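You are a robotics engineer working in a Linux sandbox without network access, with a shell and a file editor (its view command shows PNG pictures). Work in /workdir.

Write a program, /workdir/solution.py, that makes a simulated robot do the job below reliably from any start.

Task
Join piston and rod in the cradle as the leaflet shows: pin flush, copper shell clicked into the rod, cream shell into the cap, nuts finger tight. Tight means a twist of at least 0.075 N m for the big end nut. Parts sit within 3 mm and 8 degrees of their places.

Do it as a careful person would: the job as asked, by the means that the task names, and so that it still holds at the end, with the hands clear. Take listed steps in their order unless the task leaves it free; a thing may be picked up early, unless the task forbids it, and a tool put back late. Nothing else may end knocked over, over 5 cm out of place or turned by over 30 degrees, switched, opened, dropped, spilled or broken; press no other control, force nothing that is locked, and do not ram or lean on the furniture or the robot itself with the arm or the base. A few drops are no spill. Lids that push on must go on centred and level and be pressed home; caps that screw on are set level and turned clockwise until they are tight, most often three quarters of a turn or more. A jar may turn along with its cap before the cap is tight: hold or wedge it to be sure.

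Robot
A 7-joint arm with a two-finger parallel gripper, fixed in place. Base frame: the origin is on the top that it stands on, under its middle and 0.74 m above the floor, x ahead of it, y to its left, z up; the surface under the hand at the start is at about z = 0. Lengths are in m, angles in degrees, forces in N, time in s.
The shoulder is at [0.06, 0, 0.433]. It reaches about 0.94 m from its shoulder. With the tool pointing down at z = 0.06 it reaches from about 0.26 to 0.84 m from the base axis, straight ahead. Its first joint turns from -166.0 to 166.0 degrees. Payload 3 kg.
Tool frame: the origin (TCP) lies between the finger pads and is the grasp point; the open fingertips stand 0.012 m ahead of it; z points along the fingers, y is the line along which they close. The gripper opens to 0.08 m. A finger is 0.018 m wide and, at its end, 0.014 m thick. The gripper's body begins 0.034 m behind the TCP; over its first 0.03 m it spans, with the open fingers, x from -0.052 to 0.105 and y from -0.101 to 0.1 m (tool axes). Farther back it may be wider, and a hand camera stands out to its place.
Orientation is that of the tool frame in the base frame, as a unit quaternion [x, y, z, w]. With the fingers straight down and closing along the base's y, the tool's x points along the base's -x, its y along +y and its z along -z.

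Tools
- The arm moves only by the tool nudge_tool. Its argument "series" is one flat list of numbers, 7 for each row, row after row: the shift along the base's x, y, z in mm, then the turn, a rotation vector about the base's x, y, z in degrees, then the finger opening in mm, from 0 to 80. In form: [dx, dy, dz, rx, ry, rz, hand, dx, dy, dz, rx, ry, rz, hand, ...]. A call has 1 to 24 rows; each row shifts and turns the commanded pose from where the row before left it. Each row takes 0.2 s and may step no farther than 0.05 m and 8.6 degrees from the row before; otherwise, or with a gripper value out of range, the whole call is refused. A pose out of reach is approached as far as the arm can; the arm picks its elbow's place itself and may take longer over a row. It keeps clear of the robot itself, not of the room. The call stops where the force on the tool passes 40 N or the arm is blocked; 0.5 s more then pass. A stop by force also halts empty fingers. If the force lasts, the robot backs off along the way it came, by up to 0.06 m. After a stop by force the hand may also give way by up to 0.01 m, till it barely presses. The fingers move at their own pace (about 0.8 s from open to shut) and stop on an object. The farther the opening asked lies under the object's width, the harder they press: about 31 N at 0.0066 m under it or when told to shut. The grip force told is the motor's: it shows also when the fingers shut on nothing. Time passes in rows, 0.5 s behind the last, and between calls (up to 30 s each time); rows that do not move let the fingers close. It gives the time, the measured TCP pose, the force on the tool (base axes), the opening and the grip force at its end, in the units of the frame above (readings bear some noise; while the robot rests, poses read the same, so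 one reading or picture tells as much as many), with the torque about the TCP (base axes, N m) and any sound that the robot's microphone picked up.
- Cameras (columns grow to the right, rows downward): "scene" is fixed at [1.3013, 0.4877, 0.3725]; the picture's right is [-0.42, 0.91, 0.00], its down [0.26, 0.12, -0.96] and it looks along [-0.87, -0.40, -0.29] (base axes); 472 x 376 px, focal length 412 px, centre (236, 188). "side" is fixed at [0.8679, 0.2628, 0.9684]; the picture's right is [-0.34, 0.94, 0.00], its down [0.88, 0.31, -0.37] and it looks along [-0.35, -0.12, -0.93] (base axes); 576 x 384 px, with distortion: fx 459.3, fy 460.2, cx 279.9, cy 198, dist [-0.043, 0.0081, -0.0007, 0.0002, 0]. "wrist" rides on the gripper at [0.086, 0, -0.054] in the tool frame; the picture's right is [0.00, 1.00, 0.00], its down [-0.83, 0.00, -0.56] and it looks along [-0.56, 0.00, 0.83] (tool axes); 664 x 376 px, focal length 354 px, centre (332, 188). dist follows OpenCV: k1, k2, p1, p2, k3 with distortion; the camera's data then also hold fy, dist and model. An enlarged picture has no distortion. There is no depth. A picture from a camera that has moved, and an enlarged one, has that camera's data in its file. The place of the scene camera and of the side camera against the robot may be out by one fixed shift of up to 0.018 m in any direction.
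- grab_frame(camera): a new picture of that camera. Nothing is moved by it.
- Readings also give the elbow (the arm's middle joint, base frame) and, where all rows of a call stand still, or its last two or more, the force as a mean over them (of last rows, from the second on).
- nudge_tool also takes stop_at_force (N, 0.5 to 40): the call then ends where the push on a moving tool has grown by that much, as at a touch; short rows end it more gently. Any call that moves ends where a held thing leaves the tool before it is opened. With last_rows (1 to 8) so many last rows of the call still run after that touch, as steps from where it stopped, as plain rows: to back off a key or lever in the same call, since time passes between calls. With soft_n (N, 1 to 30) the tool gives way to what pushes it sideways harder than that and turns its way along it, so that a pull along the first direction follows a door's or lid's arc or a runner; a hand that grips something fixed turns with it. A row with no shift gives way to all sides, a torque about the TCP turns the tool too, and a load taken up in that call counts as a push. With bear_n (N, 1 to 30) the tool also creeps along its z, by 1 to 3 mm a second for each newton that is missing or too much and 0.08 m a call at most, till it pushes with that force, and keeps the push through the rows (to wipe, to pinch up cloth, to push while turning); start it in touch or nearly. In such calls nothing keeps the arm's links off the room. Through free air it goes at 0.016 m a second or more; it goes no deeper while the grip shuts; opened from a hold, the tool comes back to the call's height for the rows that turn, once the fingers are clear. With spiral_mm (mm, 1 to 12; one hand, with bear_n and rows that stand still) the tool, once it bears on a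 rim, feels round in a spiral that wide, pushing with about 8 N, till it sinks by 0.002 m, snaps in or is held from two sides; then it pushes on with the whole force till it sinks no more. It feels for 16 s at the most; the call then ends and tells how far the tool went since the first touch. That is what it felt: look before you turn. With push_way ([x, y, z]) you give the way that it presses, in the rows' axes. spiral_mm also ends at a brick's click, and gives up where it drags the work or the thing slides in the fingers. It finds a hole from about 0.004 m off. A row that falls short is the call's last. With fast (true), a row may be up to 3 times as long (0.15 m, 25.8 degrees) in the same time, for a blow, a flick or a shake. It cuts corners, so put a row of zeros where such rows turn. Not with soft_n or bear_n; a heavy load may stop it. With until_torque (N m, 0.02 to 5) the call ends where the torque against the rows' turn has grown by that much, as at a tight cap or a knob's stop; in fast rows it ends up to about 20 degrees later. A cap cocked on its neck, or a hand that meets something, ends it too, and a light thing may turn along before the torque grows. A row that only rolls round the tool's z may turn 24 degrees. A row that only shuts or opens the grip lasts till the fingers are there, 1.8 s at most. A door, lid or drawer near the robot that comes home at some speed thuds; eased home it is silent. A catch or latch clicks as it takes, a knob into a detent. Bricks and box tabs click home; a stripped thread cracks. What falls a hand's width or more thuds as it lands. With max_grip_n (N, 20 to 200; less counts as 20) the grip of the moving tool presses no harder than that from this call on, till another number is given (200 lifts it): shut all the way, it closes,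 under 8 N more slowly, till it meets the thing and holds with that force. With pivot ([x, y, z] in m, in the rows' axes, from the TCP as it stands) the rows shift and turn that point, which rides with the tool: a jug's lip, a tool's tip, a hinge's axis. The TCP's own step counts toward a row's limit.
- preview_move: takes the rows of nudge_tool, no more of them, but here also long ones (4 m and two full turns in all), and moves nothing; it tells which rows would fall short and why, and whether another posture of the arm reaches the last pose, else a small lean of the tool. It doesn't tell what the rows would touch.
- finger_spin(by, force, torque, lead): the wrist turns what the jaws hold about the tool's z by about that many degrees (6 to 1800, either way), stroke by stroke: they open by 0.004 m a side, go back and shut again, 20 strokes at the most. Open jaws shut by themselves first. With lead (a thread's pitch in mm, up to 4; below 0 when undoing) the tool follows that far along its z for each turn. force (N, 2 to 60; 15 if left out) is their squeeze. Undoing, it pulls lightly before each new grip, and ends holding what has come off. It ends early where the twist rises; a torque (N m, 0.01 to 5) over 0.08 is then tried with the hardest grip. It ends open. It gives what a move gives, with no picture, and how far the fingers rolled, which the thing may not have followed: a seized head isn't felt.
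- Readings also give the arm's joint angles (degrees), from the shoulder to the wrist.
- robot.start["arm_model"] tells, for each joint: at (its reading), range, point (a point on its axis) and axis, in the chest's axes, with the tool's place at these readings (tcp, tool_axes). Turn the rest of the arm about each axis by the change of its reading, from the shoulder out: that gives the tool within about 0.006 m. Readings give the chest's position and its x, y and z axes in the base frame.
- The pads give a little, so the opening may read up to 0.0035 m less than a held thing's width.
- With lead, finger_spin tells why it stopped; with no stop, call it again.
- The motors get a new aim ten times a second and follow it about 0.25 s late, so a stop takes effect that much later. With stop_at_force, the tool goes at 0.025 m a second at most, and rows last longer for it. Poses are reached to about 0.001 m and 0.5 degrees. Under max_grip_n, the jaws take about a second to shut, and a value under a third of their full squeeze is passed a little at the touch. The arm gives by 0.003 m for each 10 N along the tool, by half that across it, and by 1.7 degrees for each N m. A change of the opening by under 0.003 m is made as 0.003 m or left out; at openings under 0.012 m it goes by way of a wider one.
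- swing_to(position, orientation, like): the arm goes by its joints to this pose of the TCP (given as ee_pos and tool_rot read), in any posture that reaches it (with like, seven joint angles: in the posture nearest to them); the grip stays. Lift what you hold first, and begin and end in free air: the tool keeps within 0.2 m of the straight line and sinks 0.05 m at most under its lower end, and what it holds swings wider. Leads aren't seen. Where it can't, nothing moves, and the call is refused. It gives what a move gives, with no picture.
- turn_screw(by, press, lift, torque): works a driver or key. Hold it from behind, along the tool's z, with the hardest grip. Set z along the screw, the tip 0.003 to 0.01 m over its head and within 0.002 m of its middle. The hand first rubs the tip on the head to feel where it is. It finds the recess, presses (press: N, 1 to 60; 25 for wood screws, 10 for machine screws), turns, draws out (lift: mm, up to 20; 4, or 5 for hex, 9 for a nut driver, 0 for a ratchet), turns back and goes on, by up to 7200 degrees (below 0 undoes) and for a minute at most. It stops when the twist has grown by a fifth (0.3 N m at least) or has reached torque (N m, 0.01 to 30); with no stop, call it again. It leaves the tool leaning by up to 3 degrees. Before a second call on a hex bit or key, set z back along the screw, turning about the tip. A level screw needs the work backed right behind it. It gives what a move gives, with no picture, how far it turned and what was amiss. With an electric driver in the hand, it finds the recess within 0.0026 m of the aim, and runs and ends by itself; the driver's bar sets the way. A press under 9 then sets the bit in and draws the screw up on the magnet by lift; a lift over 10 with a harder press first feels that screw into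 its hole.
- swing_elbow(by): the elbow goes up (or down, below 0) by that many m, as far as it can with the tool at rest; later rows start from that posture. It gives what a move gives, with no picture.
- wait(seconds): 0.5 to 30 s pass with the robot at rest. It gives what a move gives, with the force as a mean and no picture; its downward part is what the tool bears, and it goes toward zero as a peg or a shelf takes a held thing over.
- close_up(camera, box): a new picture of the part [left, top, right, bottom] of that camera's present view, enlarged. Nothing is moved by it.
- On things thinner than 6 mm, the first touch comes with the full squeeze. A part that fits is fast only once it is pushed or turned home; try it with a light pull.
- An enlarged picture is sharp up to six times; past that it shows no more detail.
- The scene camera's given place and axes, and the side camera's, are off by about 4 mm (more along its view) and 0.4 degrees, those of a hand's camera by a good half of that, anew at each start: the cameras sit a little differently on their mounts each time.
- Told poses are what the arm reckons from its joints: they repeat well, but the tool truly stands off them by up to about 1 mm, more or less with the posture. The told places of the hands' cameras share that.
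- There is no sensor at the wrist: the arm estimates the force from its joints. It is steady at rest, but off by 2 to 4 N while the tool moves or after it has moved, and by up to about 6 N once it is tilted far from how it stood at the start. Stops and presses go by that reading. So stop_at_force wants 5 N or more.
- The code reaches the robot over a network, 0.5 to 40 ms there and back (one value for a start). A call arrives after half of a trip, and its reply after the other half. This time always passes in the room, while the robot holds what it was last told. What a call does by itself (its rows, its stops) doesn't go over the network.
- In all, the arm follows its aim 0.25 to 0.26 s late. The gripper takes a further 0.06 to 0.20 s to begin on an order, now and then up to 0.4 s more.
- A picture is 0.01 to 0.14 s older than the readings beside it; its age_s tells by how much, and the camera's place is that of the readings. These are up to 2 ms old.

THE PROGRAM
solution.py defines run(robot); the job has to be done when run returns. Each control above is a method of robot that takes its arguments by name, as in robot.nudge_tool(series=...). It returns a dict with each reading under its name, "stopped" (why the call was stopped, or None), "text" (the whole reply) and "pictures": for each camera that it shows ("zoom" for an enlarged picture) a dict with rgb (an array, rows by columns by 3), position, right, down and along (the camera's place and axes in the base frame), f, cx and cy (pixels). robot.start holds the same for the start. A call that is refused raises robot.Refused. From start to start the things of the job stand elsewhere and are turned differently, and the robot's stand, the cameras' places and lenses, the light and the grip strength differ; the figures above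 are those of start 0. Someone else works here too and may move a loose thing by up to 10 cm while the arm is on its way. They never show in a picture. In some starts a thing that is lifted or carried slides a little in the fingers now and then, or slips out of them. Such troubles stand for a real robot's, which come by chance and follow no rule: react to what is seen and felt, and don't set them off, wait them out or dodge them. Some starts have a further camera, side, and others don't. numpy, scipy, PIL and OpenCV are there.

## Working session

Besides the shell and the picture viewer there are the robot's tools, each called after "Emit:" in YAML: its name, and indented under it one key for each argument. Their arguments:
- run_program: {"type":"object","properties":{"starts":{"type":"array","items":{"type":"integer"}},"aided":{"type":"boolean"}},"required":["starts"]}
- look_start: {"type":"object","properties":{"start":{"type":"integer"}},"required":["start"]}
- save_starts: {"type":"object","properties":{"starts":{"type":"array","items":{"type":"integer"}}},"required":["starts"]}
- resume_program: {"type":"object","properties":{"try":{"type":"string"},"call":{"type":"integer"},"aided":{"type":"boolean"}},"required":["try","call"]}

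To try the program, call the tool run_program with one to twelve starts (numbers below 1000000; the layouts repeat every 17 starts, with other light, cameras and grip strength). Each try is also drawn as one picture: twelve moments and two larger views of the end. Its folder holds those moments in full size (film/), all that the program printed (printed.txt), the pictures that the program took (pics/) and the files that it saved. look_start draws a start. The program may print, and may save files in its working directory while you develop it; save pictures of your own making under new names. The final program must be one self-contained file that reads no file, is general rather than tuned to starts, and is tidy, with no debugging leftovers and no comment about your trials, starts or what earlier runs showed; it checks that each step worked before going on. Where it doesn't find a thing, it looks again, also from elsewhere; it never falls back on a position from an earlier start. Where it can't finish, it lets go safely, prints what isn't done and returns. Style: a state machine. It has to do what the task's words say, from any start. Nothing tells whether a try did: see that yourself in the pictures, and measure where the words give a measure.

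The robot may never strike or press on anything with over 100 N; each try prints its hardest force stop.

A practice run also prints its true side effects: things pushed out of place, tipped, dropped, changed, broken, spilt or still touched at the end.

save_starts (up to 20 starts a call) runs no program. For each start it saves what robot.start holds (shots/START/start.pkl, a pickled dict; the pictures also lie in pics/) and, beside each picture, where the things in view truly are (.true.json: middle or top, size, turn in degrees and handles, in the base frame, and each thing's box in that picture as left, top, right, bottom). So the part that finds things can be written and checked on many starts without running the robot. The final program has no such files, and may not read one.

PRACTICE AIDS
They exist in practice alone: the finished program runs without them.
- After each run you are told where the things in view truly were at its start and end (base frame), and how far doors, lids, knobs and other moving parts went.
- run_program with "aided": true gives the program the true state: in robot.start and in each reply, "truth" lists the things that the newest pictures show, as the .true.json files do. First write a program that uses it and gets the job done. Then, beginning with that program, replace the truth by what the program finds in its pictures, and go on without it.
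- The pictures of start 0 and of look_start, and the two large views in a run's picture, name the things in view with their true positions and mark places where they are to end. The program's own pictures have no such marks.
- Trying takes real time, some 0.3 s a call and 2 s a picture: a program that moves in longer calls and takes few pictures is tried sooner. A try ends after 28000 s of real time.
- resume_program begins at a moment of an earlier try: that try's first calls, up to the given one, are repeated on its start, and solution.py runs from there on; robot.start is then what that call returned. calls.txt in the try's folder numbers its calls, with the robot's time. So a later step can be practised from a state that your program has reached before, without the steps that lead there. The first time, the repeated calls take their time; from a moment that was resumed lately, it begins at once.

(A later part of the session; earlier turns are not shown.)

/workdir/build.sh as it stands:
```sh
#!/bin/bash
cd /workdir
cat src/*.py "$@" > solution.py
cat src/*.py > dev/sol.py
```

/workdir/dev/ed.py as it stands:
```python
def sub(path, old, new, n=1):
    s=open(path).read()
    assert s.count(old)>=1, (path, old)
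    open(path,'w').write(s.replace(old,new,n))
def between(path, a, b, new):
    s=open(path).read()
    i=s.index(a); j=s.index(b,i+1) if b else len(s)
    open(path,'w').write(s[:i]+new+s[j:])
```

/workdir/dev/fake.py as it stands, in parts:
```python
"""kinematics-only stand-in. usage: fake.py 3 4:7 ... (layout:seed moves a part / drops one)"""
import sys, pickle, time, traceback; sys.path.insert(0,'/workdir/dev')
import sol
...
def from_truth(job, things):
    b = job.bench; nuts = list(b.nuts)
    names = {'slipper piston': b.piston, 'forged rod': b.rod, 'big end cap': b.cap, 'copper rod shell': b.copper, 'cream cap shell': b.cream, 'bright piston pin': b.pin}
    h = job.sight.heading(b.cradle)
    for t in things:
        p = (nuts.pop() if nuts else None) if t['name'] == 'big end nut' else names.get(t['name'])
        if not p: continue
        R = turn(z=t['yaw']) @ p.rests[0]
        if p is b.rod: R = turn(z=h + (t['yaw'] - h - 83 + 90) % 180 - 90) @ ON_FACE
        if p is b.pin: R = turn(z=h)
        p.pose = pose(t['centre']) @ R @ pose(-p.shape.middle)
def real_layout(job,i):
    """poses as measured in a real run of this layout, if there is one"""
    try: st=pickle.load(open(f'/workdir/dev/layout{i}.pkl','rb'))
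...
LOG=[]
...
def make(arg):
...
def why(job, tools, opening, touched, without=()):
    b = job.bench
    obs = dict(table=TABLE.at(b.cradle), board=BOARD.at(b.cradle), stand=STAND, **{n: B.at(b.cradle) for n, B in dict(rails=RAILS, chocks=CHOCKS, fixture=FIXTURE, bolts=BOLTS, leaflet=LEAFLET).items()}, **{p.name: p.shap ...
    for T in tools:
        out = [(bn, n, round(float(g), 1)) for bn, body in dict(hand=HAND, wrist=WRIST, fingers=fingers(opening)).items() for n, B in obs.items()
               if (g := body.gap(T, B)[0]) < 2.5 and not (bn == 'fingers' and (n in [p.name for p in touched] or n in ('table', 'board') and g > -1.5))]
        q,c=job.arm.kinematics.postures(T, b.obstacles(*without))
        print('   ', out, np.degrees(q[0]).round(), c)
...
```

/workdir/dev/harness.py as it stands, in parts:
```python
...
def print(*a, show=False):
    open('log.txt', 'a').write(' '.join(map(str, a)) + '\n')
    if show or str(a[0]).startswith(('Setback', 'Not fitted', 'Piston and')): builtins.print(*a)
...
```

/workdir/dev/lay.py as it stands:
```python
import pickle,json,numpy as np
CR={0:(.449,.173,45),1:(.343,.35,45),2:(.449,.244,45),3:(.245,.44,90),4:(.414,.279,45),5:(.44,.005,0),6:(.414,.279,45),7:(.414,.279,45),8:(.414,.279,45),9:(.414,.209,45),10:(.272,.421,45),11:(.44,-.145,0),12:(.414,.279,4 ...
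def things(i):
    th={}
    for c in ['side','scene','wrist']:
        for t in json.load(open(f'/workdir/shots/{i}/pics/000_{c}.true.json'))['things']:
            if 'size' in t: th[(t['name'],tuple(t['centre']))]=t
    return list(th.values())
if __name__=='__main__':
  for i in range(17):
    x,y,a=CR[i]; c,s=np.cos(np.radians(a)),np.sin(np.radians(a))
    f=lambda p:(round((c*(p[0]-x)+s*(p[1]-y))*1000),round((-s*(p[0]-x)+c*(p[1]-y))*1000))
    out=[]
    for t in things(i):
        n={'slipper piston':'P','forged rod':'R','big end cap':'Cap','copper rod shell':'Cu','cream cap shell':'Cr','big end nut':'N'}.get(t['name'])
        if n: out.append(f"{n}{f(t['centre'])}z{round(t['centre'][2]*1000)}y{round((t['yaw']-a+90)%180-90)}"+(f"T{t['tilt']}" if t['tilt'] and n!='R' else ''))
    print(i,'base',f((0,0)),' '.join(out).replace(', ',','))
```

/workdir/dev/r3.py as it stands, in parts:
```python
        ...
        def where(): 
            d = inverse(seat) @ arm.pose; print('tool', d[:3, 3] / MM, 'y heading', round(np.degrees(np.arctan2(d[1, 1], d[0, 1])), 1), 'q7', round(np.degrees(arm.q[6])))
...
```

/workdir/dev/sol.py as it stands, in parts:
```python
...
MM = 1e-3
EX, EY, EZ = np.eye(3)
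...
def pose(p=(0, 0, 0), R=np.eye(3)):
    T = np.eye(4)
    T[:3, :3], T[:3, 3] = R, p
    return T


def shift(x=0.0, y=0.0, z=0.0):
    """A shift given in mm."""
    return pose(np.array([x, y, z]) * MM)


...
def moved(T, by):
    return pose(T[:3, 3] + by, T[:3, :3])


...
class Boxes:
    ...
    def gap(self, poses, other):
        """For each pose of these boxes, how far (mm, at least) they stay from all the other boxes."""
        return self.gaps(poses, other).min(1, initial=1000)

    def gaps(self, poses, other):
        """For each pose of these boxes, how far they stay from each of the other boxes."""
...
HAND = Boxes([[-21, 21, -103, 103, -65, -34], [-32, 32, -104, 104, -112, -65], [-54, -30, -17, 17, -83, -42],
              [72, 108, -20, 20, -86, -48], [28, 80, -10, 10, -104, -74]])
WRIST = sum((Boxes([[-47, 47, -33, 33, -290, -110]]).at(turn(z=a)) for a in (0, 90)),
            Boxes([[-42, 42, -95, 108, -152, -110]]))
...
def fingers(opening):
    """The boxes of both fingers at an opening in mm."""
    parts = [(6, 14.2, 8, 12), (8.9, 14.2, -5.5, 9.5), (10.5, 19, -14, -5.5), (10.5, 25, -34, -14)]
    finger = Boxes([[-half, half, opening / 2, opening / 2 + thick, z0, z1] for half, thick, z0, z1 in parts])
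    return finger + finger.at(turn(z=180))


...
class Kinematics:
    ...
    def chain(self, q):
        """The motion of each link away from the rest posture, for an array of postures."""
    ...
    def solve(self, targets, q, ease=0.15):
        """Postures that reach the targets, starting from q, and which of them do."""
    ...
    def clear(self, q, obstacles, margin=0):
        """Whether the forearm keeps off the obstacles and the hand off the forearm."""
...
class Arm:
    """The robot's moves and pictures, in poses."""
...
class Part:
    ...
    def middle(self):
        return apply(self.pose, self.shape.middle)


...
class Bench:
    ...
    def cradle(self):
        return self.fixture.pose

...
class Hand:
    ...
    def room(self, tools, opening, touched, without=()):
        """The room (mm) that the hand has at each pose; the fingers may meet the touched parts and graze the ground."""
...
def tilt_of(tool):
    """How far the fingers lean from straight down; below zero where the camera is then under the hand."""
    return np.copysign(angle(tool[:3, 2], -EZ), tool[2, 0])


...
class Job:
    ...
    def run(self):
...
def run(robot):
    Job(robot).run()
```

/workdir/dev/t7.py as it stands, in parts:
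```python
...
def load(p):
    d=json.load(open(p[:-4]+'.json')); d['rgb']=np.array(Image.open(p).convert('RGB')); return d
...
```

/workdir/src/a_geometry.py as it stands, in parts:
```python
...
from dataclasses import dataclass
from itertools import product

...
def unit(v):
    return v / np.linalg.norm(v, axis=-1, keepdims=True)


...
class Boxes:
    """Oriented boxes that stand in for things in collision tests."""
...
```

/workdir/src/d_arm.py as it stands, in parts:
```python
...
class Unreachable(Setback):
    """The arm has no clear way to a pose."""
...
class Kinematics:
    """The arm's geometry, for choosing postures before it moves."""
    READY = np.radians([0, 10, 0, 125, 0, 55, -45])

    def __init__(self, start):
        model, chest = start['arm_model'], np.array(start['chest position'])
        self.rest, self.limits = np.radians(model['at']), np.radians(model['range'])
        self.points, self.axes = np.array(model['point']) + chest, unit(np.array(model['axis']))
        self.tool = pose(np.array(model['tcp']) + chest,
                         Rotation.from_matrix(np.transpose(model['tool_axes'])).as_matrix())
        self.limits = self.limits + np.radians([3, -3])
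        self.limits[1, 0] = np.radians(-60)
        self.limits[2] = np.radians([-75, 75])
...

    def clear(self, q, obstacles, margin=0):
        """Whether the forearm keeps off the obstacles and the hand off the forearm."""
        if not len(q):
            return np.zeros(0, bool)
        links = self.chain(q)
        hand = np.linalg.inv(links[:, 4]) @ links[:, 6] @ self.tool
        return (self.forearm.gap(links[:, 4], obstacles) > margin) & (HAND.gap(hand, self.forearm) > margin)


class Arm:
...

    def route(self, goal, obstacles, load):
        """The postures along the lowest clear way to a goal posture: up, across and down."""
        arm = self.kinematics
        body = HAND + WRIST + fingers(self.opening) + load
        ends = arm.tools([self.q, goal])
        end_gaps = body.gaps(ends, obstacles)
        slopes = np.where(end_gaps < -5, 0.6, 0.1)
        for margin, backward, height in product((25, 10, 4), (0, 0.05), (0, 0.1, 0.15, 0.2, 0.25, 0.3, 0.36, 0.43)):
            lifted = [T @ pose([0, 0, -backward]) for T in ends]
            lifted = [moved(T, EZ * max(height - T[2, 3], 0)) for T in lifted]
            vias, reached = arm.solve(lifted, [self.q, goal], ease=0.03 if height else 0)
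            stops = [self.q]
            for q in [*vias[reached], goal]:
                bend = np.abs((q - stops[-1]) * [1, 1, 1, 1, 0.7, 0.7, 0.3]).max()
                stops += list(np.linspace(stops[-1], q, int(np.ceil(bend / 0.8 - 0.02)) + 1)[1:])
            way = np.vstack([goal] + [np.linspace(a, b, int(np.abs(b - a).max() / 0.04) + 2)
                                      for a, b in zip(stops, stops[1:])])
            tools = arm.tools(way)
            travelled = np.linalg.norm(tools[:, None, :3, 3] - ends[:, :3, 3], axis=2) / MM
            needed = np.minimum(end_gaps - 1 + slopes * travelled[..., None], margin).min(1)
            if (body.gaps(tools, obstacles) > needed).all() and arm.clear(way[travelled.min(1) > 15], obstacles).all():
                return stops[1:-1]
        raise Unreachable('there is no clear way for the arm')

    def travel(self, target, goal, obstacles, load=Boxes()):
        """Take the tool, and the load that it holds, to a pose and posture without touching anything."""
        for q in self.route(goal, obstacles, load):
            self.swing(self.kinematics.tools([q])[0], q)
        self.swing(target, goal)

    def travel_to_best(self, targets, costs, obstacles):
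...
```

```bash
cd /workdir && python3 - <<'E'
import glob,pickle,numpy as np
for d in sorted(glob.glob('runs/02[345]_start*')):
    i=int(d.split('start')[1])%17
    fs=sorted(glob.glob(d+'/state_*.pkl'),key=lambda f:int(f.split('_')[-1][:-4]))
    for f in fs:
        st=pickle.load(open(f,'rb'))
        ok=all(T is not None and not fit for T,fit in st['parts'])
        if ok:
            print(d,i,ok); pickle.dump((st['cradle'],[T for T,f in st['parts']]),open(f'dev/layout{i}.pkl','wb')); break
E
python3 - <<'E'
import sys; sys.path.insert(0,'/workdir/dev')
from ed import *
sub('/workdir/dev/fake.py',"        p.pose = pose(t['centre']) @ R @ pose(-p.shape.middle)\n","        p.pose = pose(t['centre']) @ R @ pose(-p.shape.middle)\n    if b.pin.pose is None: b.pin.pose=b.cradle@shift(230,10,20)\n")
E
cat > /tmp/t.py <<'E'
import sys; sys.path.insert(0,'/workdir/dev')
from fake import *
_route=Arm.route
def route(self,goal,obstacles,load):
    try: return _route(self,goal,obstacles,load)
    except Unreachable:
        arm=self.kinematics; body = HAND + WRIST + fingers(self.opening) + load
        ends=arm.tools([self.q,goal]); print(np.degrees([self.q,goal]).round(), ends[:,:3,3], body.gap(ends,obstacles), arm.clear(np.array([self.q,goal]),obstacles), len(load.half))
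        end_gaps = body.gaps(ends, obstacles); slopes = np.where(end_gaps < -5, 0.6, 0.1)
        for margin, backward, height in product((4,), (0, 0.05), (0, 0.1, 0.15, 0.2, 0.25, 0.3, 0.36, 0.43)):
            lifted = [T @ pose([0, 0, -backward]) for T in ends]
            lifted = [moved(T, EZ * max(height - T[2, 3], 0)) for T in lifted]
            vias, reached = arm.solve(lifted, [self.q, goal], ease=0.03 if height else 0)
            stops = [self.q,*vias[reached],goal]
            way = np.vstack([goal] + [np.linspace(a, b, int(np.abs(b - a).max() / 0.04) + 2) for a, b in zip(stops, stops[1:])])
            tools = arm.tools(way)
            travelled = np.linalg.norm(tools[:, None, :3, 3] - ends[:, :3, 3], axis=2) / MM
            needed = np.minimum(end_gaps - 1 + slopes * travelled[..., None], margin).min(1)
            d=body.gaps(tools, obstacles)-needed; k,j=np.unravel_index(d.argmin(),d.shape)
            links=arm.chain(way); hand = np.linalg.inv(links[:, 4]) @ links[:, 6] @ arm.tool
            print(backward,height,reached,'short',d.min().round(1),k,len(way),'obs',j,'fore',arm.forearm.gap(links[:,4],obstacles).min().round(),'self',HAND.gap(hand,arm.forearm).min().round())
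        raise StopIteration
Arm.route=route
for a in ('0','15'):
    job=make(a)
    try: job.run()
    except StopIteration: pass
    print(LOG)
E
python3 /tmp/t.py
```

```text
runs/023_start14 14 True
runs/023_start6 6 True
runs/024_start13 13 True
runs/024_start20 3 True
runs/024_start22 5 True
runs/024_start25 8 True
runs/024_start26 9 True
runs/025_start0 0 True
[[   6.   23.   17.  159.  -65.   29. -169.]
 [  17.   28.   -2.  135.   39.   36. -155.]] [[0.29 0.11 0.08]
 [0.48 0.15 0.11]] [21.52 22.3 ] [ True  True] 9
0 0 [ True  True] short -42.5 28 52 obs 13 fore 43.0 self 30.0
0 0.1 [ True  True] short -34.1 31 51 obs 8 fore 37.0 self 30.0
0 0.15 [ True  True] short -15.4 20 52 obs 13 fore -18.0 self 21.0
0 0.2 [ True  True] short 5.5 40 55 obs 14 fore -17.0 self 21.0
0 0.25 [ True  True] short 14.3 10 68 obs 13 fore -24.0 self 21.0
0 0.3 [ True  True] short 5.9 9 73 obs 13 fore -20.0 self 21.0
0 0.36 [ True  True] short -2.5 8 77 obs 13 fore -9.0 self 21.0
0 0.43 [ True  True] short -11.8 8 84 obs 13 fore 4.0 self 21.0
0.05 0 [ True  True] short -29.5 18 51 obs 8 fore 6.0 self 21.0
0.05 0.1 [ True  True] short -29.7 18 51 obs 8 fore 6.0 self 21.0
0.05 0.15 [ True  True] short -15.6 21 51 obs 13 fore -7.0 self 21.0
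0.05 0.2 [ True  True] short 6.5 38 52 obs 14 fore -9.0 self 21.0
0.05 0.25 [ True  True] short 10.8 13 63 obs 13 fore -14.0 self 21.0
0.05 0.3 [ True  True] short 1.7 10 70 obs 13 fore -13.0 self 21.0
0.05 0.36 [ True  True] short -6.2 9 75 obs 13 fore -5.0 self 21.0
0.05 0.43 [ True  True] short -15.3 8 82 obs 13 fore 7.0 self 21.0
['Sea:pis c2.6 2s']
[[ 56.  29. -10. 157.  24.  34. -11.]
 [ 32.  54.   1.  94.  39.  58.  35.]] [[0.21 0.14 0.07]
 [0.51 0.4  0.07]] [-3.31 40.  ] [ True  True] 7
0 0 [ True  True] short -26.1 11 34 obs 23 fore 33.0 self 23.0
0 0.1 [ True  True] short -11.5 5 38 obs 2 fore 40.0 self 23.0
0 0.15 [ True  True] short -10.4 5 47 obs 2 fore 35.0 self 24.0
0 0.2 [ True  True] short -10.4 5 55 obs 2 fore 30.0 self 26.0
0 0.25 [ True  True] short -9.3 5 62 obs 2 fore 34.0 self 26.0
0 0.3 [ True  True] short -8.8 4 66 obs 2 fore 40.0 self 26.0
0 0.36 [ True  True] short -8.4 5 72 obs 2 fore 40.0 self 26.0
0 0.43 [ True  True] short -7.7 2 75 obs 2 fore 40.0 self 26.0
0.05 0 [ True  True] short -2.4 2 39 obs 2 fore 40.0 self 24.0
0.05 0.1 [ True  True] short -3.1 2 39 obs 2 fore 40.0 self 24.0
0.05 0.15 [ True  True] short -5.9 2 44 obs 2 fore 40.0 self 25.0
0.05 0.2 [ True  True] short -6.9 2 52 obs 2 fore 40.0 self 26.0
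0.05 0.25 [ True  True] short -7.0 2 58 obs 2 fore 40.0 self 26.0
0.05 0.3 [ True  True] short -7.1 2 63 obs 2 fore 40.0 self 26.0
0.05 0.36 [ True  True] short -7.0 2 67 obs 2 fore 40.0 self 26.0
0.05 0.43 [ True  True] short -6.8 2 73 obs 2 fore 40.0 self 26.0
['Sea:pis c2.6 2s', 'Sea:pis c2.7 1s', 'Lay:rod c7.7 2s']
```

```bash
cd /workdir && python3 - <<'E'
import sys; sys.path.insert(0,'/workdir/dev')
from ed import *
between('src/d_arm.py','    def route(self, goal','    def travel(self','''    def route(self, goal, obstacles, load):
        """The postures along a short clear way to a goal posture: out into the open, across and in again."""
        arm = self.kinematics
        body = HAND + WRIST + fingers(self.opening) + load
        ends = arm.tools([self.q, goal])
        end_gaps = body.gaps(ends, obstacles)
        slopes = np.where(end_gaps < -5, 0.6, 0.1)
        exits, entries = arm.ways_out(self.q), arm.ways_out(goal)
        stops = np.vstack([exits, entries])

        @cache
        def clear(first, second, margin):
            way = np.linspace(stops[first], stops[second], int(np.abs(stops[first] - stops[second]).max() / 0.04) + 2)
            tools = arm.tools(way)
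            travelled = np.linalg.norm(tools[:, None, :3, 3] - ends[:, :3, 3], axis=2) / MM
            needed = np.minimum(end_gaps - 1 + slopes * travelled[..., None], margin).min(1)
            return (body.gaps(tools, obstacles) > needed).all() and arm.clear(way[travelled.min(1) > 15], obstacles).all()

        lengths = np.linalg.norm((stops[:, None] - stops) * arm.SWEEP, axis=2)
        ways = [(0, out, back, len(exits)) for out in range(len(exits)) for back in range(len(exits), len(stops))]
        ways.sort(key=lambda way: lengths[way[:-1], way[1:]].sum())
        for margin, patience in (25, 40), (10, 40), (4, 300):
            begun = (way for way in ways if clear(*way[:2], margin) and clear(*way[2:], margin))
            for way in islice(begun, patience):
                if clear(*way[1:3], margin):
                    return [q for a, b in zip(stops[list(way)], stops[list(way[1:])])
                            for q in np.linspace(a, b, int(np.ceil(np.abs((b - a) * arm.SWEEP).max() / 0.8)) + 1)[1:]][:-1]
        raise Unreachable('there is no clear way for the arm')

''')
sub('src/d_arm.py','''    READY = np.radians([0, 10, 0, 125, 0, 55, -45])
''','''    READY = np.radians([0, 10, 0, 125, 0, 55, -45])
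    SWEEP = np.array([1, 1, 1, 1, 0.7, 0.7, 0.3])       # how much room each joint's turn takes
''')
sub('src/d_arm.py','''    def clear(self, q, obstacles, margin=0):''','''    def ways_out(self, q):
        """A posture, and those that have its tool drawn back, lifted or farther from the shoulder."""
        tool = self.tools([q])[0]
        outward = unit((tool[:3, 3] - self.points[0]) * [1, 1, 0])
        targets = [moved(tool @ shift(z=-back), (up * EZ + out * outward) * MM)
                   for back, up, out in product((0, 50), (0, 50, 100, 160, 230, 320), (0, 80, 160, -80))][1:]
        postures, reached = self.solve(targets, [q] * len(targets), ease=0.03)
        return np.vstack([q, postures[reached]])

    def clear(self, q, obstacles, margin=0):''')
sub('src/a_geometry.py','from itertools import product','from functools import cache\nfrom itertools import islice, product')
E
./build.sh dev/harness.py; export OMP_NUM_THREADS=1 OPENBLAS_NUM_THREADS=1; (timeout 550 python3 dev/fake.py 0 5 6 > /tmp/f1.txt &  timeout 550 python3 dev/fake.py 15 13 14 > /tmp/f2.txt; wait); cat /tmp/f1.txt /tmp/f2.txt
cat > /tmp/t.py <<'E'
import sys; sys.path.insert(0,'/workdir/dev')
from fake import *
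job=make('8'); b=job.bench; p=b.copper
print(p.middle, p.pose[:3,:3], np.hypot(p.middle[0]-.06,p.middle[1]))
for g in p.other_grasps:
    T=p.pose@g.tool
    if T[2,2]<-0.5:
        q,c=job.arm.kinematics.postures(T,Boxes([[5000,5001,0,1,0,1]]))
        if np.isfinite(c[0]): print(g.width,T[:3,2],round(tilt_of(T)),job.hand.room(T,g.opening,[p]),end=''); why(job,[T],g.opening,[p])
E
python3 /tmp/t.py | cut -c1-220 | head -60
```

```text
0 OK 37s swings 166 | Sea:pis c2.6 2s | Sta:rod c3.7 1s | Ins:pin c3.8 1s | Lay:cop c3.6 2s | Cli:cop c2.1 1s | Lay:cre c2.8 3s | Cli:cre c0.8 2s | Lay:cap c5.1 4s | Fit:cap c2.0 1s | Lay:fir c3.6 3s | Run:fir c2.1 1s | Run:sec c2.1 1s
5 FAIL 47s swings 164 | Sea:pis c3.4 2s | Sta:rod c4.0 1s | Ins:pin c1.5 1s | Lay:cop c6.9 2s | Cli:cop c2.3 1s | Lay:cap c6.3 3s | Lay:cap c8.1 2s | Lay:cap c8.3 3s | Lay:cap c8.1 2s | Lay:cap c8.3 3s | Lay:cap c8.1 2s | Lay:cap c8.3 3s | Lay:cap c8.1 2s | 
  !! Not fitted: cream shell, cap, first nut, second nut.
6 OK 48s swings 213 | Sea:pis c2.4 1s | Sta:rod c3.7 1s | Ins:pin c1.4 1s | Lay:cop c4.1 2s | Cli:cop c2.0 1s | Lay:cap c8.2 3s | Lay:cap c7.4 3s | Lay:cre c6.1 5s | Lay:cre c9.2 3s | Cli:cre c1.0 2s | Lay:cap c5.1 4s | Fit:cap c1.7 1s | Run:fir c2.0 1s | Run:sec c2.0 1s
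15 OK 33s swings 159 | Sea:pis c2.7 1s | Lay:rod c7.7 2s | Sta:rod c3.2 1s | Ins:pin c2.9 1s | Cli:cop c2.3 1s | Lay:cap c4.0 3s | Cli:cre c0.8 2s | Lay:cap c6.2 4s | Fit:cap c1.9 1s | Run:fir c2.0 1s | Run:sec c2.1 1s
13 FAIL 36s swings 146 | Sea:pis c2.2 1s | Sta:rod c4.1 1s | Ins:pin c1.3 1s | Lay:cop c3.2 2s | Cli:cop c2.3 1s | Lay:cap c7.8 3s | Lay:cap c6.1 3s | Lay:cre c7.6 3s | 
  !! Setback: the cream shell cannot be got at. | 
  !! Setback: the cream shell cannot be got at. | 
  !! Setback: the cream shell cannot be got at. | 
  !! Setback: the cream shell cannot be got at. | 
  !! Setback: the cream shell cannot be got at. | 
  !! Not fitted: cream shell, cap, first nut, second nut.
14 FAIL 36s swings 162 | Sea:pis c2.5 1s | Sta:rod c3.9 1s | Ins:pin c1.1 1s | Cli:cop c2.4 1s | Lay:cap c8.6 3s | Lay:cap c7.0 3s | Lay:cre c9.1 4s | Lay:cre c11.4 3s | 
  !! Setback: the cream shell cannot be got at. | 
  !! Setback: the cream shell cannot be got at. | 
  !! Setback: the cream shell cannot be got at. | 
  !! Setback: the cream shell cannot be got at. | 
  !! Not fitted: cream shell, cap, first nut, second nut.
[0.59 0.3  0.02] [[-0.88 -0.47  0.  ]
 [ 0.47 -0.88  0.  ]
 [ 0.    0.    1.  ]] 0.6091499855431065
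19.6 [ 0.16  0.3  -0.94] 20 [16.72]    [] [ 50.  56. -17. 103.  84.  20.  82.] [0.49]
19.6 [ 0.16  0.3  -0.94] -20 [16.72]    [] [ 49.  56. -15. 103.  82.  19. -98.] [0.38]
19.6 [ 0.16  0.3  -0.94] 20 [20.47]    [] [ 50.  56. -17. 103.  83.  20.  82.] [0.49]
19.6 [ 0.16  0.3  -0.94] -20 [20.47]    [] [ 49.  55. -15. 103.  82.  19. -98.] [0.38]
19.6 [ 0.16  0.3  -0.94] 20 [23.29]    [] [ 50.  55. -17. 104.  83.  20.  82.] [0.49]
19.6 [ 0.16  0.3  -0.94] -20 [23.29]    [] [ 49.  55. -15. 104.  82.  19. -98.] [0.37]
19.6 [ 0.3   0.57 -0.77] 40 [3.63]    [] [ 37.  54.  -7. 103. 121.  27.  36.] [0.43]
19.6 [ 0.3   0.57 -0.77] -40 [-20.]    [('hand', 'table', -6.0), ('hand', 'board', -18.0)] [  38.   54.   -8.  104.  122.   28. -143.] [0.44]
19.6 [ 0.3   0.57 -0.77] 40 [6.98]    [] [ 37.  53.  -7. 104. 121.  27.  36.] [0.43]
19.6 [ 0.3   0.57 -0.77] -40 [-16.93]    [('hand', 'table', -2.9), ('hand', 'board', -14.9)] [  38.   54.   -8.  104.  122.   28. -143.] [0.44]
19.6 [ 0.3   0.57 -0.77] 40 [9.98]    [] [ 37.  53.  -7. 105. 121.  27.  36.] [0.42]
19.6 [ 0.3   0.57 -0.77] -40 [-14.62]    [('hand', 'table', -0.6), ('hand', 'board', -12.6)] [  38.   53.   -8.  105.  122.   28. -143.] [0.43]
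19.6 [ 0.41  0.76 -0.5 ] 60 [-14.56]    [('hand', 'table', -0.6), ('hand', 'board', -12.6), ('hand', 'fixture', 0.2), ('hand', 'bolts', 0.0), ('hand', 'copper shell', -1.1)] [ 18.  56.   7. 107. 132.  44.  11.] [0.46]
19.6 [ 0.41  0.76 -0.5 ] -60 [-46.25]    [('hand', 'table', -44.2), ('hand', 'board', -19.0), ('hand', 'fixture', 0.2), ('hand', 'bolts', 0.0), ('hand', 'copper shell', -1.1), ('wrist', 'fixture', -3.8)] [  23.   55.    
19.6 [ 0.41  0.76 -0.5 ] 60 [-12.55]    [('hand', 'table', 1.4), ('hand', 'board', -10.6), ('hand', 'fixture', 0.2), ('hand', 'bolts', 2.0)] [ 17.  55.   6. 108. 132.  44.  10.] [0.46]
19.6 [ 0.41  0.76 -0.5 ] -60 [-44.24]    [('hand', 'table', -42.2), ('hand', 'board', -17.0), ('hand', 'fixture', 0.2), ('hand', 'bolts', 2.0), ('wrist', 'fixture', -2.8)] [  23.   55.    1.  109.  134.   47. -167.] [0.5
19.6 [ 0.41  0.76 -0.5 ] 60 [-11.05]    [('hand', 'board', -9.0), ('hand', 'fixture', 0.2)] [ 17.  55.   6. 109. 132.  44.  10.] [0.46]
19.6 [ 0.41  0.76 -0.5 ] -60 [-42.73]    [('hand', 'table', -40.7), ('hand', 'board', -15.5), ('hand', 'fixture', 0.2), ('wrist', 'fixture', -1.8)] [  23.   54.    1.  109.  133.   47. -167.] [0.54]
19.6 [ 0.04  0.07 -1.  ] 5 [19.82]    [] [  -2.   62.   30.  101.  -54.   28. -179.] [0.6]
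19.6 [ 0.04  0.07 -1.  ] -5 [19.82]    [] [ 40.  55.  -8. 104.  28.  19. -52.] [0.25]
19.6 [ 0.04  0.07 -1.  ] 5 [23.8]    [] [  -2.   61.   30.  101.  -54.   28. -179.] [0.6]
19.6 [ 0.04  0.07 -1.  ] -5 [23.8]    [] [ 40.  54.  -8. 104.  27.  20. -52.] [0.25]
19.6 [ 0.04  0.07 -1.  ] 5 [26.79]    [] [  -2.   61.   30.  102.  -54.   28. -179.] [0.6]
19.6 [ 0.04  0.07 -1.  ] -5 [26.79]    [] [ 40.  54.  -8. 105.  27.  20. -51.] [0.24]
19.6 [ 0.2   0.37 -0.91] 25 [0.]    [('fingers', 'board', -2.8)] [ 47.  56. -14. 102.  96.  20.  68.] [0.44]
19.6 [ 0.2   0.37 -0.91] -25 [0.]    [('fingers', 'board', -2.8)] [  47.   56.  -14.  102.   96.   20. -112.] [0.4]
19.6 [ 0.2   0.37 -0.91] 25 [12.89]    [] [ 47.  56. -14. 103.  96.  20.  68.] [0.44]
19.6 [ 0.2   0.37 -0.91] -25 [10.41]    [] [  48.   56.  -15.  103.   96.   20. -112.] [0.4]
19.6 [ 0.2   0.37 -0.91] 25 [15.61]    [] [ 47.  55. -14. 104.  96.  20.  68.] [0.43]
19.6 [ 0.2   0.37 -0.91] -25 [13.13]    [] [  48.   55.  -15.  104.   96.   20. -112.] [0.4]
19.6 [ 0.33  0.62 -0.71] 45 [-0.68]    [('hand', 'board', 1.3), ('hand', 'copper shell', 2.3), ('fingers', 'board', -3.4)] [ 32.  54.  -4. 105. 127.  31.  27.] [0.44]
19.6 [ 0.33  0.62 -0.71] -45 [-33.81]    [('hand', 'table', -20.5), ('hand', 'board', -31.8), ('hand', 'copper shell', 2.3), ('fingers', 'board', -3.4)] [  34.   54.   -6.  105.  127.   32. -152.] [0.47]
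19.6 [ 0.33  0.62 -0.71] 45 [2.16]    [] [ 32.  54.  -4. 105. 127.  31.  27.] [0.44]
19.6 [ 0.33  0.62 -0.71] -45 [-31.68]    [('hand', 'table', -17.7), ('hand', 'board', -29.7)] [  34.   54.   -6.  106.  127.   32. -152.] [0.46]
19.6 [ 0.33  0.62 -0.71] 45 [4.28]    [] [ 32.  53.  -4. 106. 127.  31.  27.] [0.44]
19.6 [ 0.33  0.62 -0.71] -45 [-29.56]    [('hand', 'table', -15.6), ('hand', 'board', -27.6)] [  34.   53.   -6.  106.  127.   32. -152.] [0.46]
19.6 [-0.08 -0.16 -0.98] -10 [0.]    [('fingers', 'board', -5.3)] [   7.   62.   27.   92.  -44.   46. -184.] [0.59]
19.6 [-0.08 -0.16 -0.98] 10 [0.]    [('fingers', 'board', -5.3)] [ 30.  57.   1.  95. -10.  37. -23.] [0.11]
19.6 [-0.08 -0.16 -0.98] -10 [20.8]    [] [   7.   62.   27.   93.  -44.   46. -184.] [0.59]
19.6 [-0.08 -0.16 -0.98] 10 [20.8]    [] [ 30.  56.   1.  95. -10.  38. -23.] [0.11]
19.6 [-0.08 -0.16 -0.98] -10 [23.8]    [] [   6.   61.   27.   93.  -44.   46. -185.] [0.59]
19.6 [-0.08 -0.16 -0.98] 10 [23.8]    [] [ 30.  56.   1.  95. -10.  38. -23.] [0.1]
19.6 [ 0.08  0.15 -0.99] 10 [0.]    [('fingers', 'board', -5.2)] [  -5.   63.   30.  103.  -60.   22. -176.] [0.62]
19.6 [ 0.08  0.15 -0.99] -10 [0.]    [('fingers', 'board', -5.2)] [ 47.  56. -14. 104.  53.  19. -72.] [0.32]
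19.6 [ 0.08  0.15 -0.99] 10 [18.08]    [] [  -5.   62.   30.  104.  -60.   22. -176.] [0.62]
19.6 [ 0.08  0.15 -0.99] -10 [18.08]    [] [ 47.  55. -14. 104.  53.  19. -72.] [0.31]
19.6 [ 0.08  0.15 -0.99] 10 [21.03]    [] [  -5.   62.   30.  104.  -59.   22. -176.] [0.62]
19.6 [ 0.08  0.15 -0.99] -10 [21.03]    [] [ 47.  55. -14. 105.  52.  19. -72.] [0.31]
19.6 [ 0.23  0.44 -0.87] 30 [0.]    [('fingers', 'board', -6.4)] [ 44.  56. -12. 103. 107.  22.  55.] [0.43]
19.6 [ 0.23  0.44 -0.87] -30 [-7.12]    [('hand', 'board', -5.1), ('fingers', 'board', -6.4)] [  45.   56.  -13.  103.  108.   22. -125.] [0.42]
19.6 [ 0.23  0.44 -0.87] 30 [0.]    [('fingers', 'board', -2.9)] [ 44.  55. -12. 103. 107.  22.  55.] [0.42]
19.6 [ 0.23  0.44 -0.87] -30 [-3.65]    [('hand', 'board', -1.7), ('fingers', 'board', -2.9)] [  45.   55.  -13.  103.  108.   22. -125.] [0.41]
19.6 [ 0.23  0.44 -0.87] 30 [11.75]    [] [ 44.  55. -12. 104. 107.  22.  55.] [0.42]
19.6 [ 0.23  0.44 -0.87] -30 [-1.05]    [('hand', 'board', 1.0)] [  45.   55.  -13.  104.  107.   22. -125.] [0.41]
19.6 [ 0.36  0.67 -0.64] 50 [-10.29]    [('hand', 'board', -8.3), ('hand', 'fixture', -0.7), ('hand', 'copper shell', 2.3), ('fingers', 'board', -7.0)] [ 27.  55.  -0. 106. 130.  35.  20.] [0.46]
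19.6 [ 0.36  0.67 -0.64] -50 [-35.71]    [('hand', 'table', -33.7), ('hand', 'board', -18.3), ('hand', 'fixture', -0.7), ('hand', 'copper shell', 2.3), ('fingers', 'board', -7.0)] [  30.   54.   -3.  106.  131.   37. -15
19.6 [ 0.36  0.67 -0.64] 50 [-7.71]    [('hand', 'board', -5.7), ('hand', 'fixture', 1.9), ('fingers', 'board', -4.4)] [ 26.  54.  -0. 107. 130.  35.  19.] [0.45]Traceback (most recent call last):
  File "/tmp/t.py", line 9, in <module>
    if np.isfinite(c[0]): print(g.width,T[:3,2],round(tilt_of(T)),job.hand.room(T,g.opening,[p]),end=''); why(job,[T],g.opening,[p])
                                                                                                          ~~~^^^^^^^^^^^^^^^^^^^^^^^
  File "/workdir/dev/fake.py", line 109, in why
    print('   ', out, np.degrees(q[0]).round(), c)
    ~~~~~^^^^^^^^^^^^^^^^^^^^^^^^^^^^^^^^^^^^^^^^^
BrokenPipeError: [Errno 32] Broken pipe
```

```bash
cd /workdir && python3 - <<'E'
import glob,pickle,numpy as np
for d in sorted(glob.glob('runs/02[345]_start*')):
    i=int(d.split('start')[1])%17
    fs=sorted(glob.glob(d+'/state_*.pkl'),key=lambda f:int(f.split('_')[-1][:-4]))
    for f in fs:
        st=pickle.load(open(f,'rb'))
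        ok=all(T is not None and not fit for T,fit in st['parts'])
        if ok:
            P=[T for T,f in st['parts']]
            if '025_' not in d: P=[P[k] for k in (0,1,5,2,3,4,6,7)]
            print(d,i,[(np.linalg.inv(st['cradle'])@T)[:2,3].round(2).tolist() for T in P]); pickle.dump((st['cradle'],P),open(f'dev/layout{i}.pkl','wb')); break
E
export OMP_NUM_THREADS=1 OPENBLAS_NUM_THREADS=1; (timeout 550 python3 dev/fake.py 3 5 6 8 > /tmp/f1.txt &  timeout 550 python3 dev/fake.py 9 13 14 > /tmp/f2.txt; wait); cat /tmp/f1.txt /tmp/f2.txt
python3 /tmp/t.py 2>&1| cut -c1-200 | head -30
```

```text
runs/023_start14 14 [[-0.12, 0.02], [-0.26, -0.1], [0.35, -0.08], [0.23, 0.01], [-0.08, -0.19], [-0.08, -0.12], [0.13, -0.2], [0.04, -0.19]]
runs/023_start6 6 [[0.07, -0.14], [-0.26, -0.1], [-0.15, 0.03], [0.23, 0.01], [0.2, -0.19], [0.27, -0.18], [0.16, -0.02], [0.16, 0.04]]
runs/024_start13 13 [[-0.21, 0.01], [-0.26, -0.1], [0.13, -0.16], [0.23, 0.01], [-0.11, -0.01], [0.13, -0.05], [-0.08, -0.12], [0.03, -0.19]]
runs/024_start20 3 [[-0.13, 0.03], [-0.26, -0.1], [0.14, -0.19], [0.23, 0.01], [0.12, 0.1], [0.16, -0.1], [0.13, 0.03], [0.24, 0.01]]
runs/024_start22 5 [[-0.16, 0.05], [-0.26, -0.1], [0.07, -0.13], [0.23, 0.01], [-0.12, -0.2], [0.15, -0.19], [0.34, 0.12], [0.02, -0.2]]
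runs/024_start25 8 [[-0.21, 0.01], [-0.26, -0.1], [-0.01, -0.19], [0.23, 0.01], [0.35, -0.14], [0.14, -0.11], [0.11, -0.02], [0.03, 0.1]]
runs/024_start26 9 [[-0.05, -0.18], [-0.26, -0.1], [0.05, -0.17], [0.23, 0.01], [0.13, -0.19], [0.13, 0.0], [0.11, 0.05], [0.07, -0.1]]
runs/025_start0 0 [[-0.17, 0.06], [-0.26, -0.1], [-0.05, -0.16], [0.23, 0.01], [0.16, 0.11], [0.14, 0.01], [0.35, -0.08], [0.08, -0.2]]
3 FAIL 41s swings 163 | Sea:pis c3.0 1s | Sta:rod c3.8 1s | Ins:pin c5.3 1s | Lay:cop c3.6 3s | Cli:cop c2.3 1s | Lay:cap c3.4 3s | Cli:cre c0.8 2s | Lay:cap c4.3 4s | Fit:cap c2.3 1s | Lay:fir c3.0 3s | Run:fir c2.3 1s | 
  !! Setback: the second nut cannot be got at. | 
  !! Setback: the second nut cannot be got at. | 
  !! Setback: the second nut cannot be got at. | 
  !! Setback: the second nut cannot be got at. | 
  !! Setback: the second nut cannot be got at. | 
  !! Not fitted: second nut.
5 FAIL 15s swings 65 | Sea:pis c3.4 2s | Sta:rod c4.0 1s | Ins:pin c3.7 1s | 
  !! Setback: the copper shell cannot be got at. | 
  !! Setback: the copper shell cannot be got at. | 
  !! Setback: the copper shell cannot be got at. | 
  !! Setback: the copper shell cannot be got at. | 
  !! Setback: the copper shell cannot be got at. | 
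  !! Not fitted: copper shell, cream shell, cap, first nut, second nut.
6 OK 44s swings 167 | Sea:pis c2.4 1s | Sta:rod c3.7 1s | Ins:pin c4.0 1s | Cli:cop c2.1 1s | Lay:cre c4.1 5s | 
  !! Setback: the arm cannot get to a place to look from. | Cli:cre c1.0 4s | Lay:cap c7.2 5s | Fit:cap c1.9 1s | Run:fir c2.0 1s | Run:sec c2.0 1s
8 FAIL 13s swings 61 | Sea:pis c3.2 2s | Sta:rod c3.7 1s | Ins:pin c4.0 1s | 
  !! Setback: the copper shell cannot be got at. | 
  !! Setback: the copper shell cannot be got at. | 
  !! Setback: the copper shell cannot be got at. | 
  !! Setback: the copper shell cannot be got at. | 
  !! Setback: the copper shell cannot be got at. | 
  !! Not fitted: copper shell, cream shell, cap, first nut, second nut.
9 OK 37s swings 171 | Sea:pis c2.4 1s | Sta:rod c3.7 1s | Ins:pin c3.7 1s | Lay:cop c3.8 2s | Cli:cop c2.2 1s | Lay:cre c3.3 3s | Cli:cre c0.6 2s | Lay:cap c5.2 5s | Fit:cap c1.7 1s | Run:fir c3.6 1s | Lay:sec c3.0 3s | Run:sec c2.1 1s
13 OK 45s swings 177 | Sea:pis c2.2 1s | Sta:rod c4.1 1s | Ins:pin c3.8 1s | Lay:cop c2.8 2s | Cli:cop c2.3 1s | Lay:cre c3.2 4s | Cli:cre c0.8 2s | Lay:cap c3.4 3s | Lay:cap c5.7 5s | Fit:cap c2.4 1s | Run:fir c2.1 1s | Lay:sec c3.1 3s | Run:sec c2.1 1s
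14 OK 37s swings 178 | Sea:pis c2.5 1s | Sta:rod c3.9 1s | Ins:pin c4.6 1s | Lay:cop c4.4 2s | Cli:cop c2.0 1s | Lay:cap c5.2 3s | Cli:cre c0.9 2s | Lay:cap c6.9 4s | Fit:cap c1.9 1s | Run:fir c2.0 1s | Lay:sec c4.6 2s | Run:sec c2.2 1s
[0.76 0.43 0.01] [[-0.09 -0.98  0.17]
 [ 1.   -0.09  0.02]
 [-0.    0.17  0.98]] 0.8176725599850703
19.6 [ 0.5   0.05 -0.87] 30 [-7.31]    [('hand', 'rails', -5.3), ('fingers', 'table', -3.1)] [  34.   94.   -7.   34.  -18.   27. -135.] [inf]
19.6 [ 0.5   0.05 -0.87] -30 [-16.08]    [('hand', 'table', -2.1), ('hand', 'board', -14.1), ('hand', 'rails', -10.0), ('fingers', 'table', -3.1)] [ 35.  94.  -9.  35. -14.  27.  44.] [inf]
19.6 [ 0.5   0.05 -0.87] 30 [-3.84]    [('hand', 'rails', -1.8)] [  34.   91.   -6.   39.  -20.   25. -133.] [1.66]
19.6 [ 0.5   0.05 -0.87] -30 [-12.61]    [('hand', 'table', 1.4), ('hand', 'board', -10.6), ('hand', 'rails', -8.5)] [ 35.  91.  -7.  39. -19.  25.  47.] [1.65]
19.6 [ 0.5   0.05 -0.87] 30 [-1.24]    [('hand', 'rails', 0.8)] [  35.   89.   -7.   42.  -19.   24. -133.] [1.35]
19.6 [ 0.5   0.05 -0.87] -30 [-10.01]    [('hand', 'board', -8.0), ('hand', 'rails', -6.8)] [ 35.  89.  -7.  42. -20.  24.  47.] [1.35]
19.6 [ 0.76  0.07 -0.64] 50 [-27.83]    [('hand', 'table', -5.2), ('hand', 'board', -17.2), ('hand', 'rails', -25.8), ('hand', 'copper shell', -1.1), ('fingers', 'table', -3.8), ('fingers', 'rails', -
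19.6 [ 0.76  0.07 -0.64] -50 [-44.65]    [('hand', 'table', -42.6), ('hand', 'board', -16.5), ('hand', 'rails', -10.1), ('hand', 'copper shell', -1.1), ('fingers', 'table', -3.8), ('fingers', 'rails',
19.6 [ 0.76  0.07 -0.64] 50 [-27.83]    [('hand', 'table', -2.6), ('hand', 'board', -14.6), ('hand', 'rails', -25.8), ('fingers', 'rails', -2.8)] [ 33.  90.  -8.  42. -78.  16. -78.] [inf]
19.6 [ 0.76  0.07 -0.64] -50 [-42.08]    [('hand', 'table', -40.1), ('hand', 'board', -13.9), ('hand', 'rails', -7.5), ('fingers', 'rails', -2.8)] [ 51.  96. -43.  50. -11.   3.  74.] [inf]
19.6 [ 0.76  0.07 -0.64] 50 [-27.66]    [('hand', 'table', -0.7), ('hand', 'board', -12.7), ('hand', 'rails', -25.7), ('fingers', 'rails', -2.8)] [ 33.  89.  -6.  44. -81.  16. -76.] [inf]
19.6 [ 0.76  0.07 -0.64] -50 [-40.15]    [('hand', 'table', -38.1), ('hand', 'board', -13.9), ('hand', 'rails', -5.5), ('fingers', 'rails', -2.8)] [ 53.  96. -44.  52.  -6.   2.  71.] [inf]
19.6 [ 0.57  0.05 -0.82] 35 [-17.27]    [('hand', 'board', -2.3), ('hand', 'rails', -15.3), ('hand', 'copper shell', 2.3), ('fingers', 'table', -7.0), ('fingers', 'rails', 1.0)] [  35.   91.   -8.   4
19.6 [ 0.57  0.05 -0.82] -35 [-30.3]    [('hand', 'table', -16.3), ('hand', 'board', -28.3), ('hand', 'rails', -2.9), ('hand', 'copper shell', 2.3), ('fingers', 'table', -7.0), ('fingers', 'rails', 1.
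19.6 [ 0.57  0.05 -0.82] 35 [-13.99]    [('hand', 'board', 1.0), ('hand', 'rails', -12.0), ('fingers', 'table', -3.7), ('fingers', 'rails', 1.0)] [  34.   89.   -6.   45.  -34.   19. -120.] [1.3]
19.6 [ 0.57  0.05 -0.82] -35 [-27.02]    [('hand', 'table', -13.0), ('hand', 'board', -25.0), ('hand', 'rails', -2.0), ('fingers', 'table', -3.7), ('fingers', 'rails', 1.0)] [ 35.  89.  -8.  45. -32. 
19.6 [ 0.57  0.05 -0.82] 35 [-11.53]    [('hand', 'rails', -9.5), ('fingers', 'rails', 1.0)] [  33.   87.   -5.   47.  -38.   18. -118.] [1.15]
19.6 [ 0.57  0.05 -0.82] -35 [-24.56]    [('hand', 'table', -10.6), ('hand', 'board', -22.6), ('hand', 'rails', -2.0), ('fingers', 'rails', 1.0)] [ 34.  87.  -7.  47. -35.  18.  61.] [1.18]
19.6 [ 0.82  0.08 -0.57] 55 [-29.08]    [('hand', 'table', -15.1), ('hand', 'board', -27.1), ('hand', 'rails', -17.7), ('hand', 'copper shell', -0.7), ('fingers', 'table', -7.7), ('fingers', 'rails', 
19.6 [ 0.82  0.08 -0.57] -55 [-57.84]    [('hand', 'table', -55.8), ('hand', 'board', -30.0), ('hand', 'rails', -17.7), ('hand', 'copper shell', -0.7), ('fingers', 'table', -7.7), ('fingers', 'rails',
19.6 [ 0.82  0.08 -0.57] 55 [-26.78]    [('hand', 'table', -12.8), ('hand', 'board', -24.8), ('hand', 'rails', -15.4), ('fingers', 'table', -5.4), ('fingers', 'rails', -8.7)] [ 35.  90. -11.  42. -90.
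19.6 [ 0.82  0.08 -0.57] -55 [-55.55]    [('hand', 'table', -53.5), ('hand', 'board', -27.7), ('hand', 'rails', -15.4), ('fingers', 'table', -5.4), ('fingers', 'rails', -8.7)] [ 59.  96. -55.  55.   1
19.6 [ 0.82  0.08 -0.57] 55 [-25.06]    [('hand', 'table', -11.1), ('hand', 'board', -23.1), ('hand', 'rails', -15.0), ('fingers', 'table', -3.7), ('fingers', 'rails', -10.6)] [ 36.  89. -13.  44. -90
19.6 [ 0.64  0.06 -0.77] 40 [-26.09]    [('hand', 'table', 0.9), ('hand', 'board', -11.1), ('hand', 'rails', -24.1), ('hand', 'copper shell', 2.3), ('fingers', 'table', -9.7), ('fingers', 'rails', -6.
19.6 [ 0.64  0.06 -0.77] -40 [-31.18]    [('hand', 'table', -29.2), ('hand', 'board', -23.1), ('hand', 'rails', -9.0), ('hand', 'copper shell', 2.3), ('fingers', 'table', -9.7), ('fingers', 'rails', -
19.6 [ 0.64  0.06 -0.77] 40 [-23.02]    [('hand', 'board', -8.0), ('hand', 'rails', -21.0), ('fingers', 'table', -6.6), ('fingers', 'rails', -6.5)] [  32.   88.   -5.   47.  -55.   16. -102.] [inf]
19.6 [ 0.64  0.06 -0.77] -40 [-28.14]    [('hand', 'table', -26.1), ('hand', 'board', -26.1), ('hand', 'rails', -6.0), ('fingers', 'table', -6.6), ('fingers', 'rails', -6.5)] [ 44.  89. -24.  51. -18.
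```

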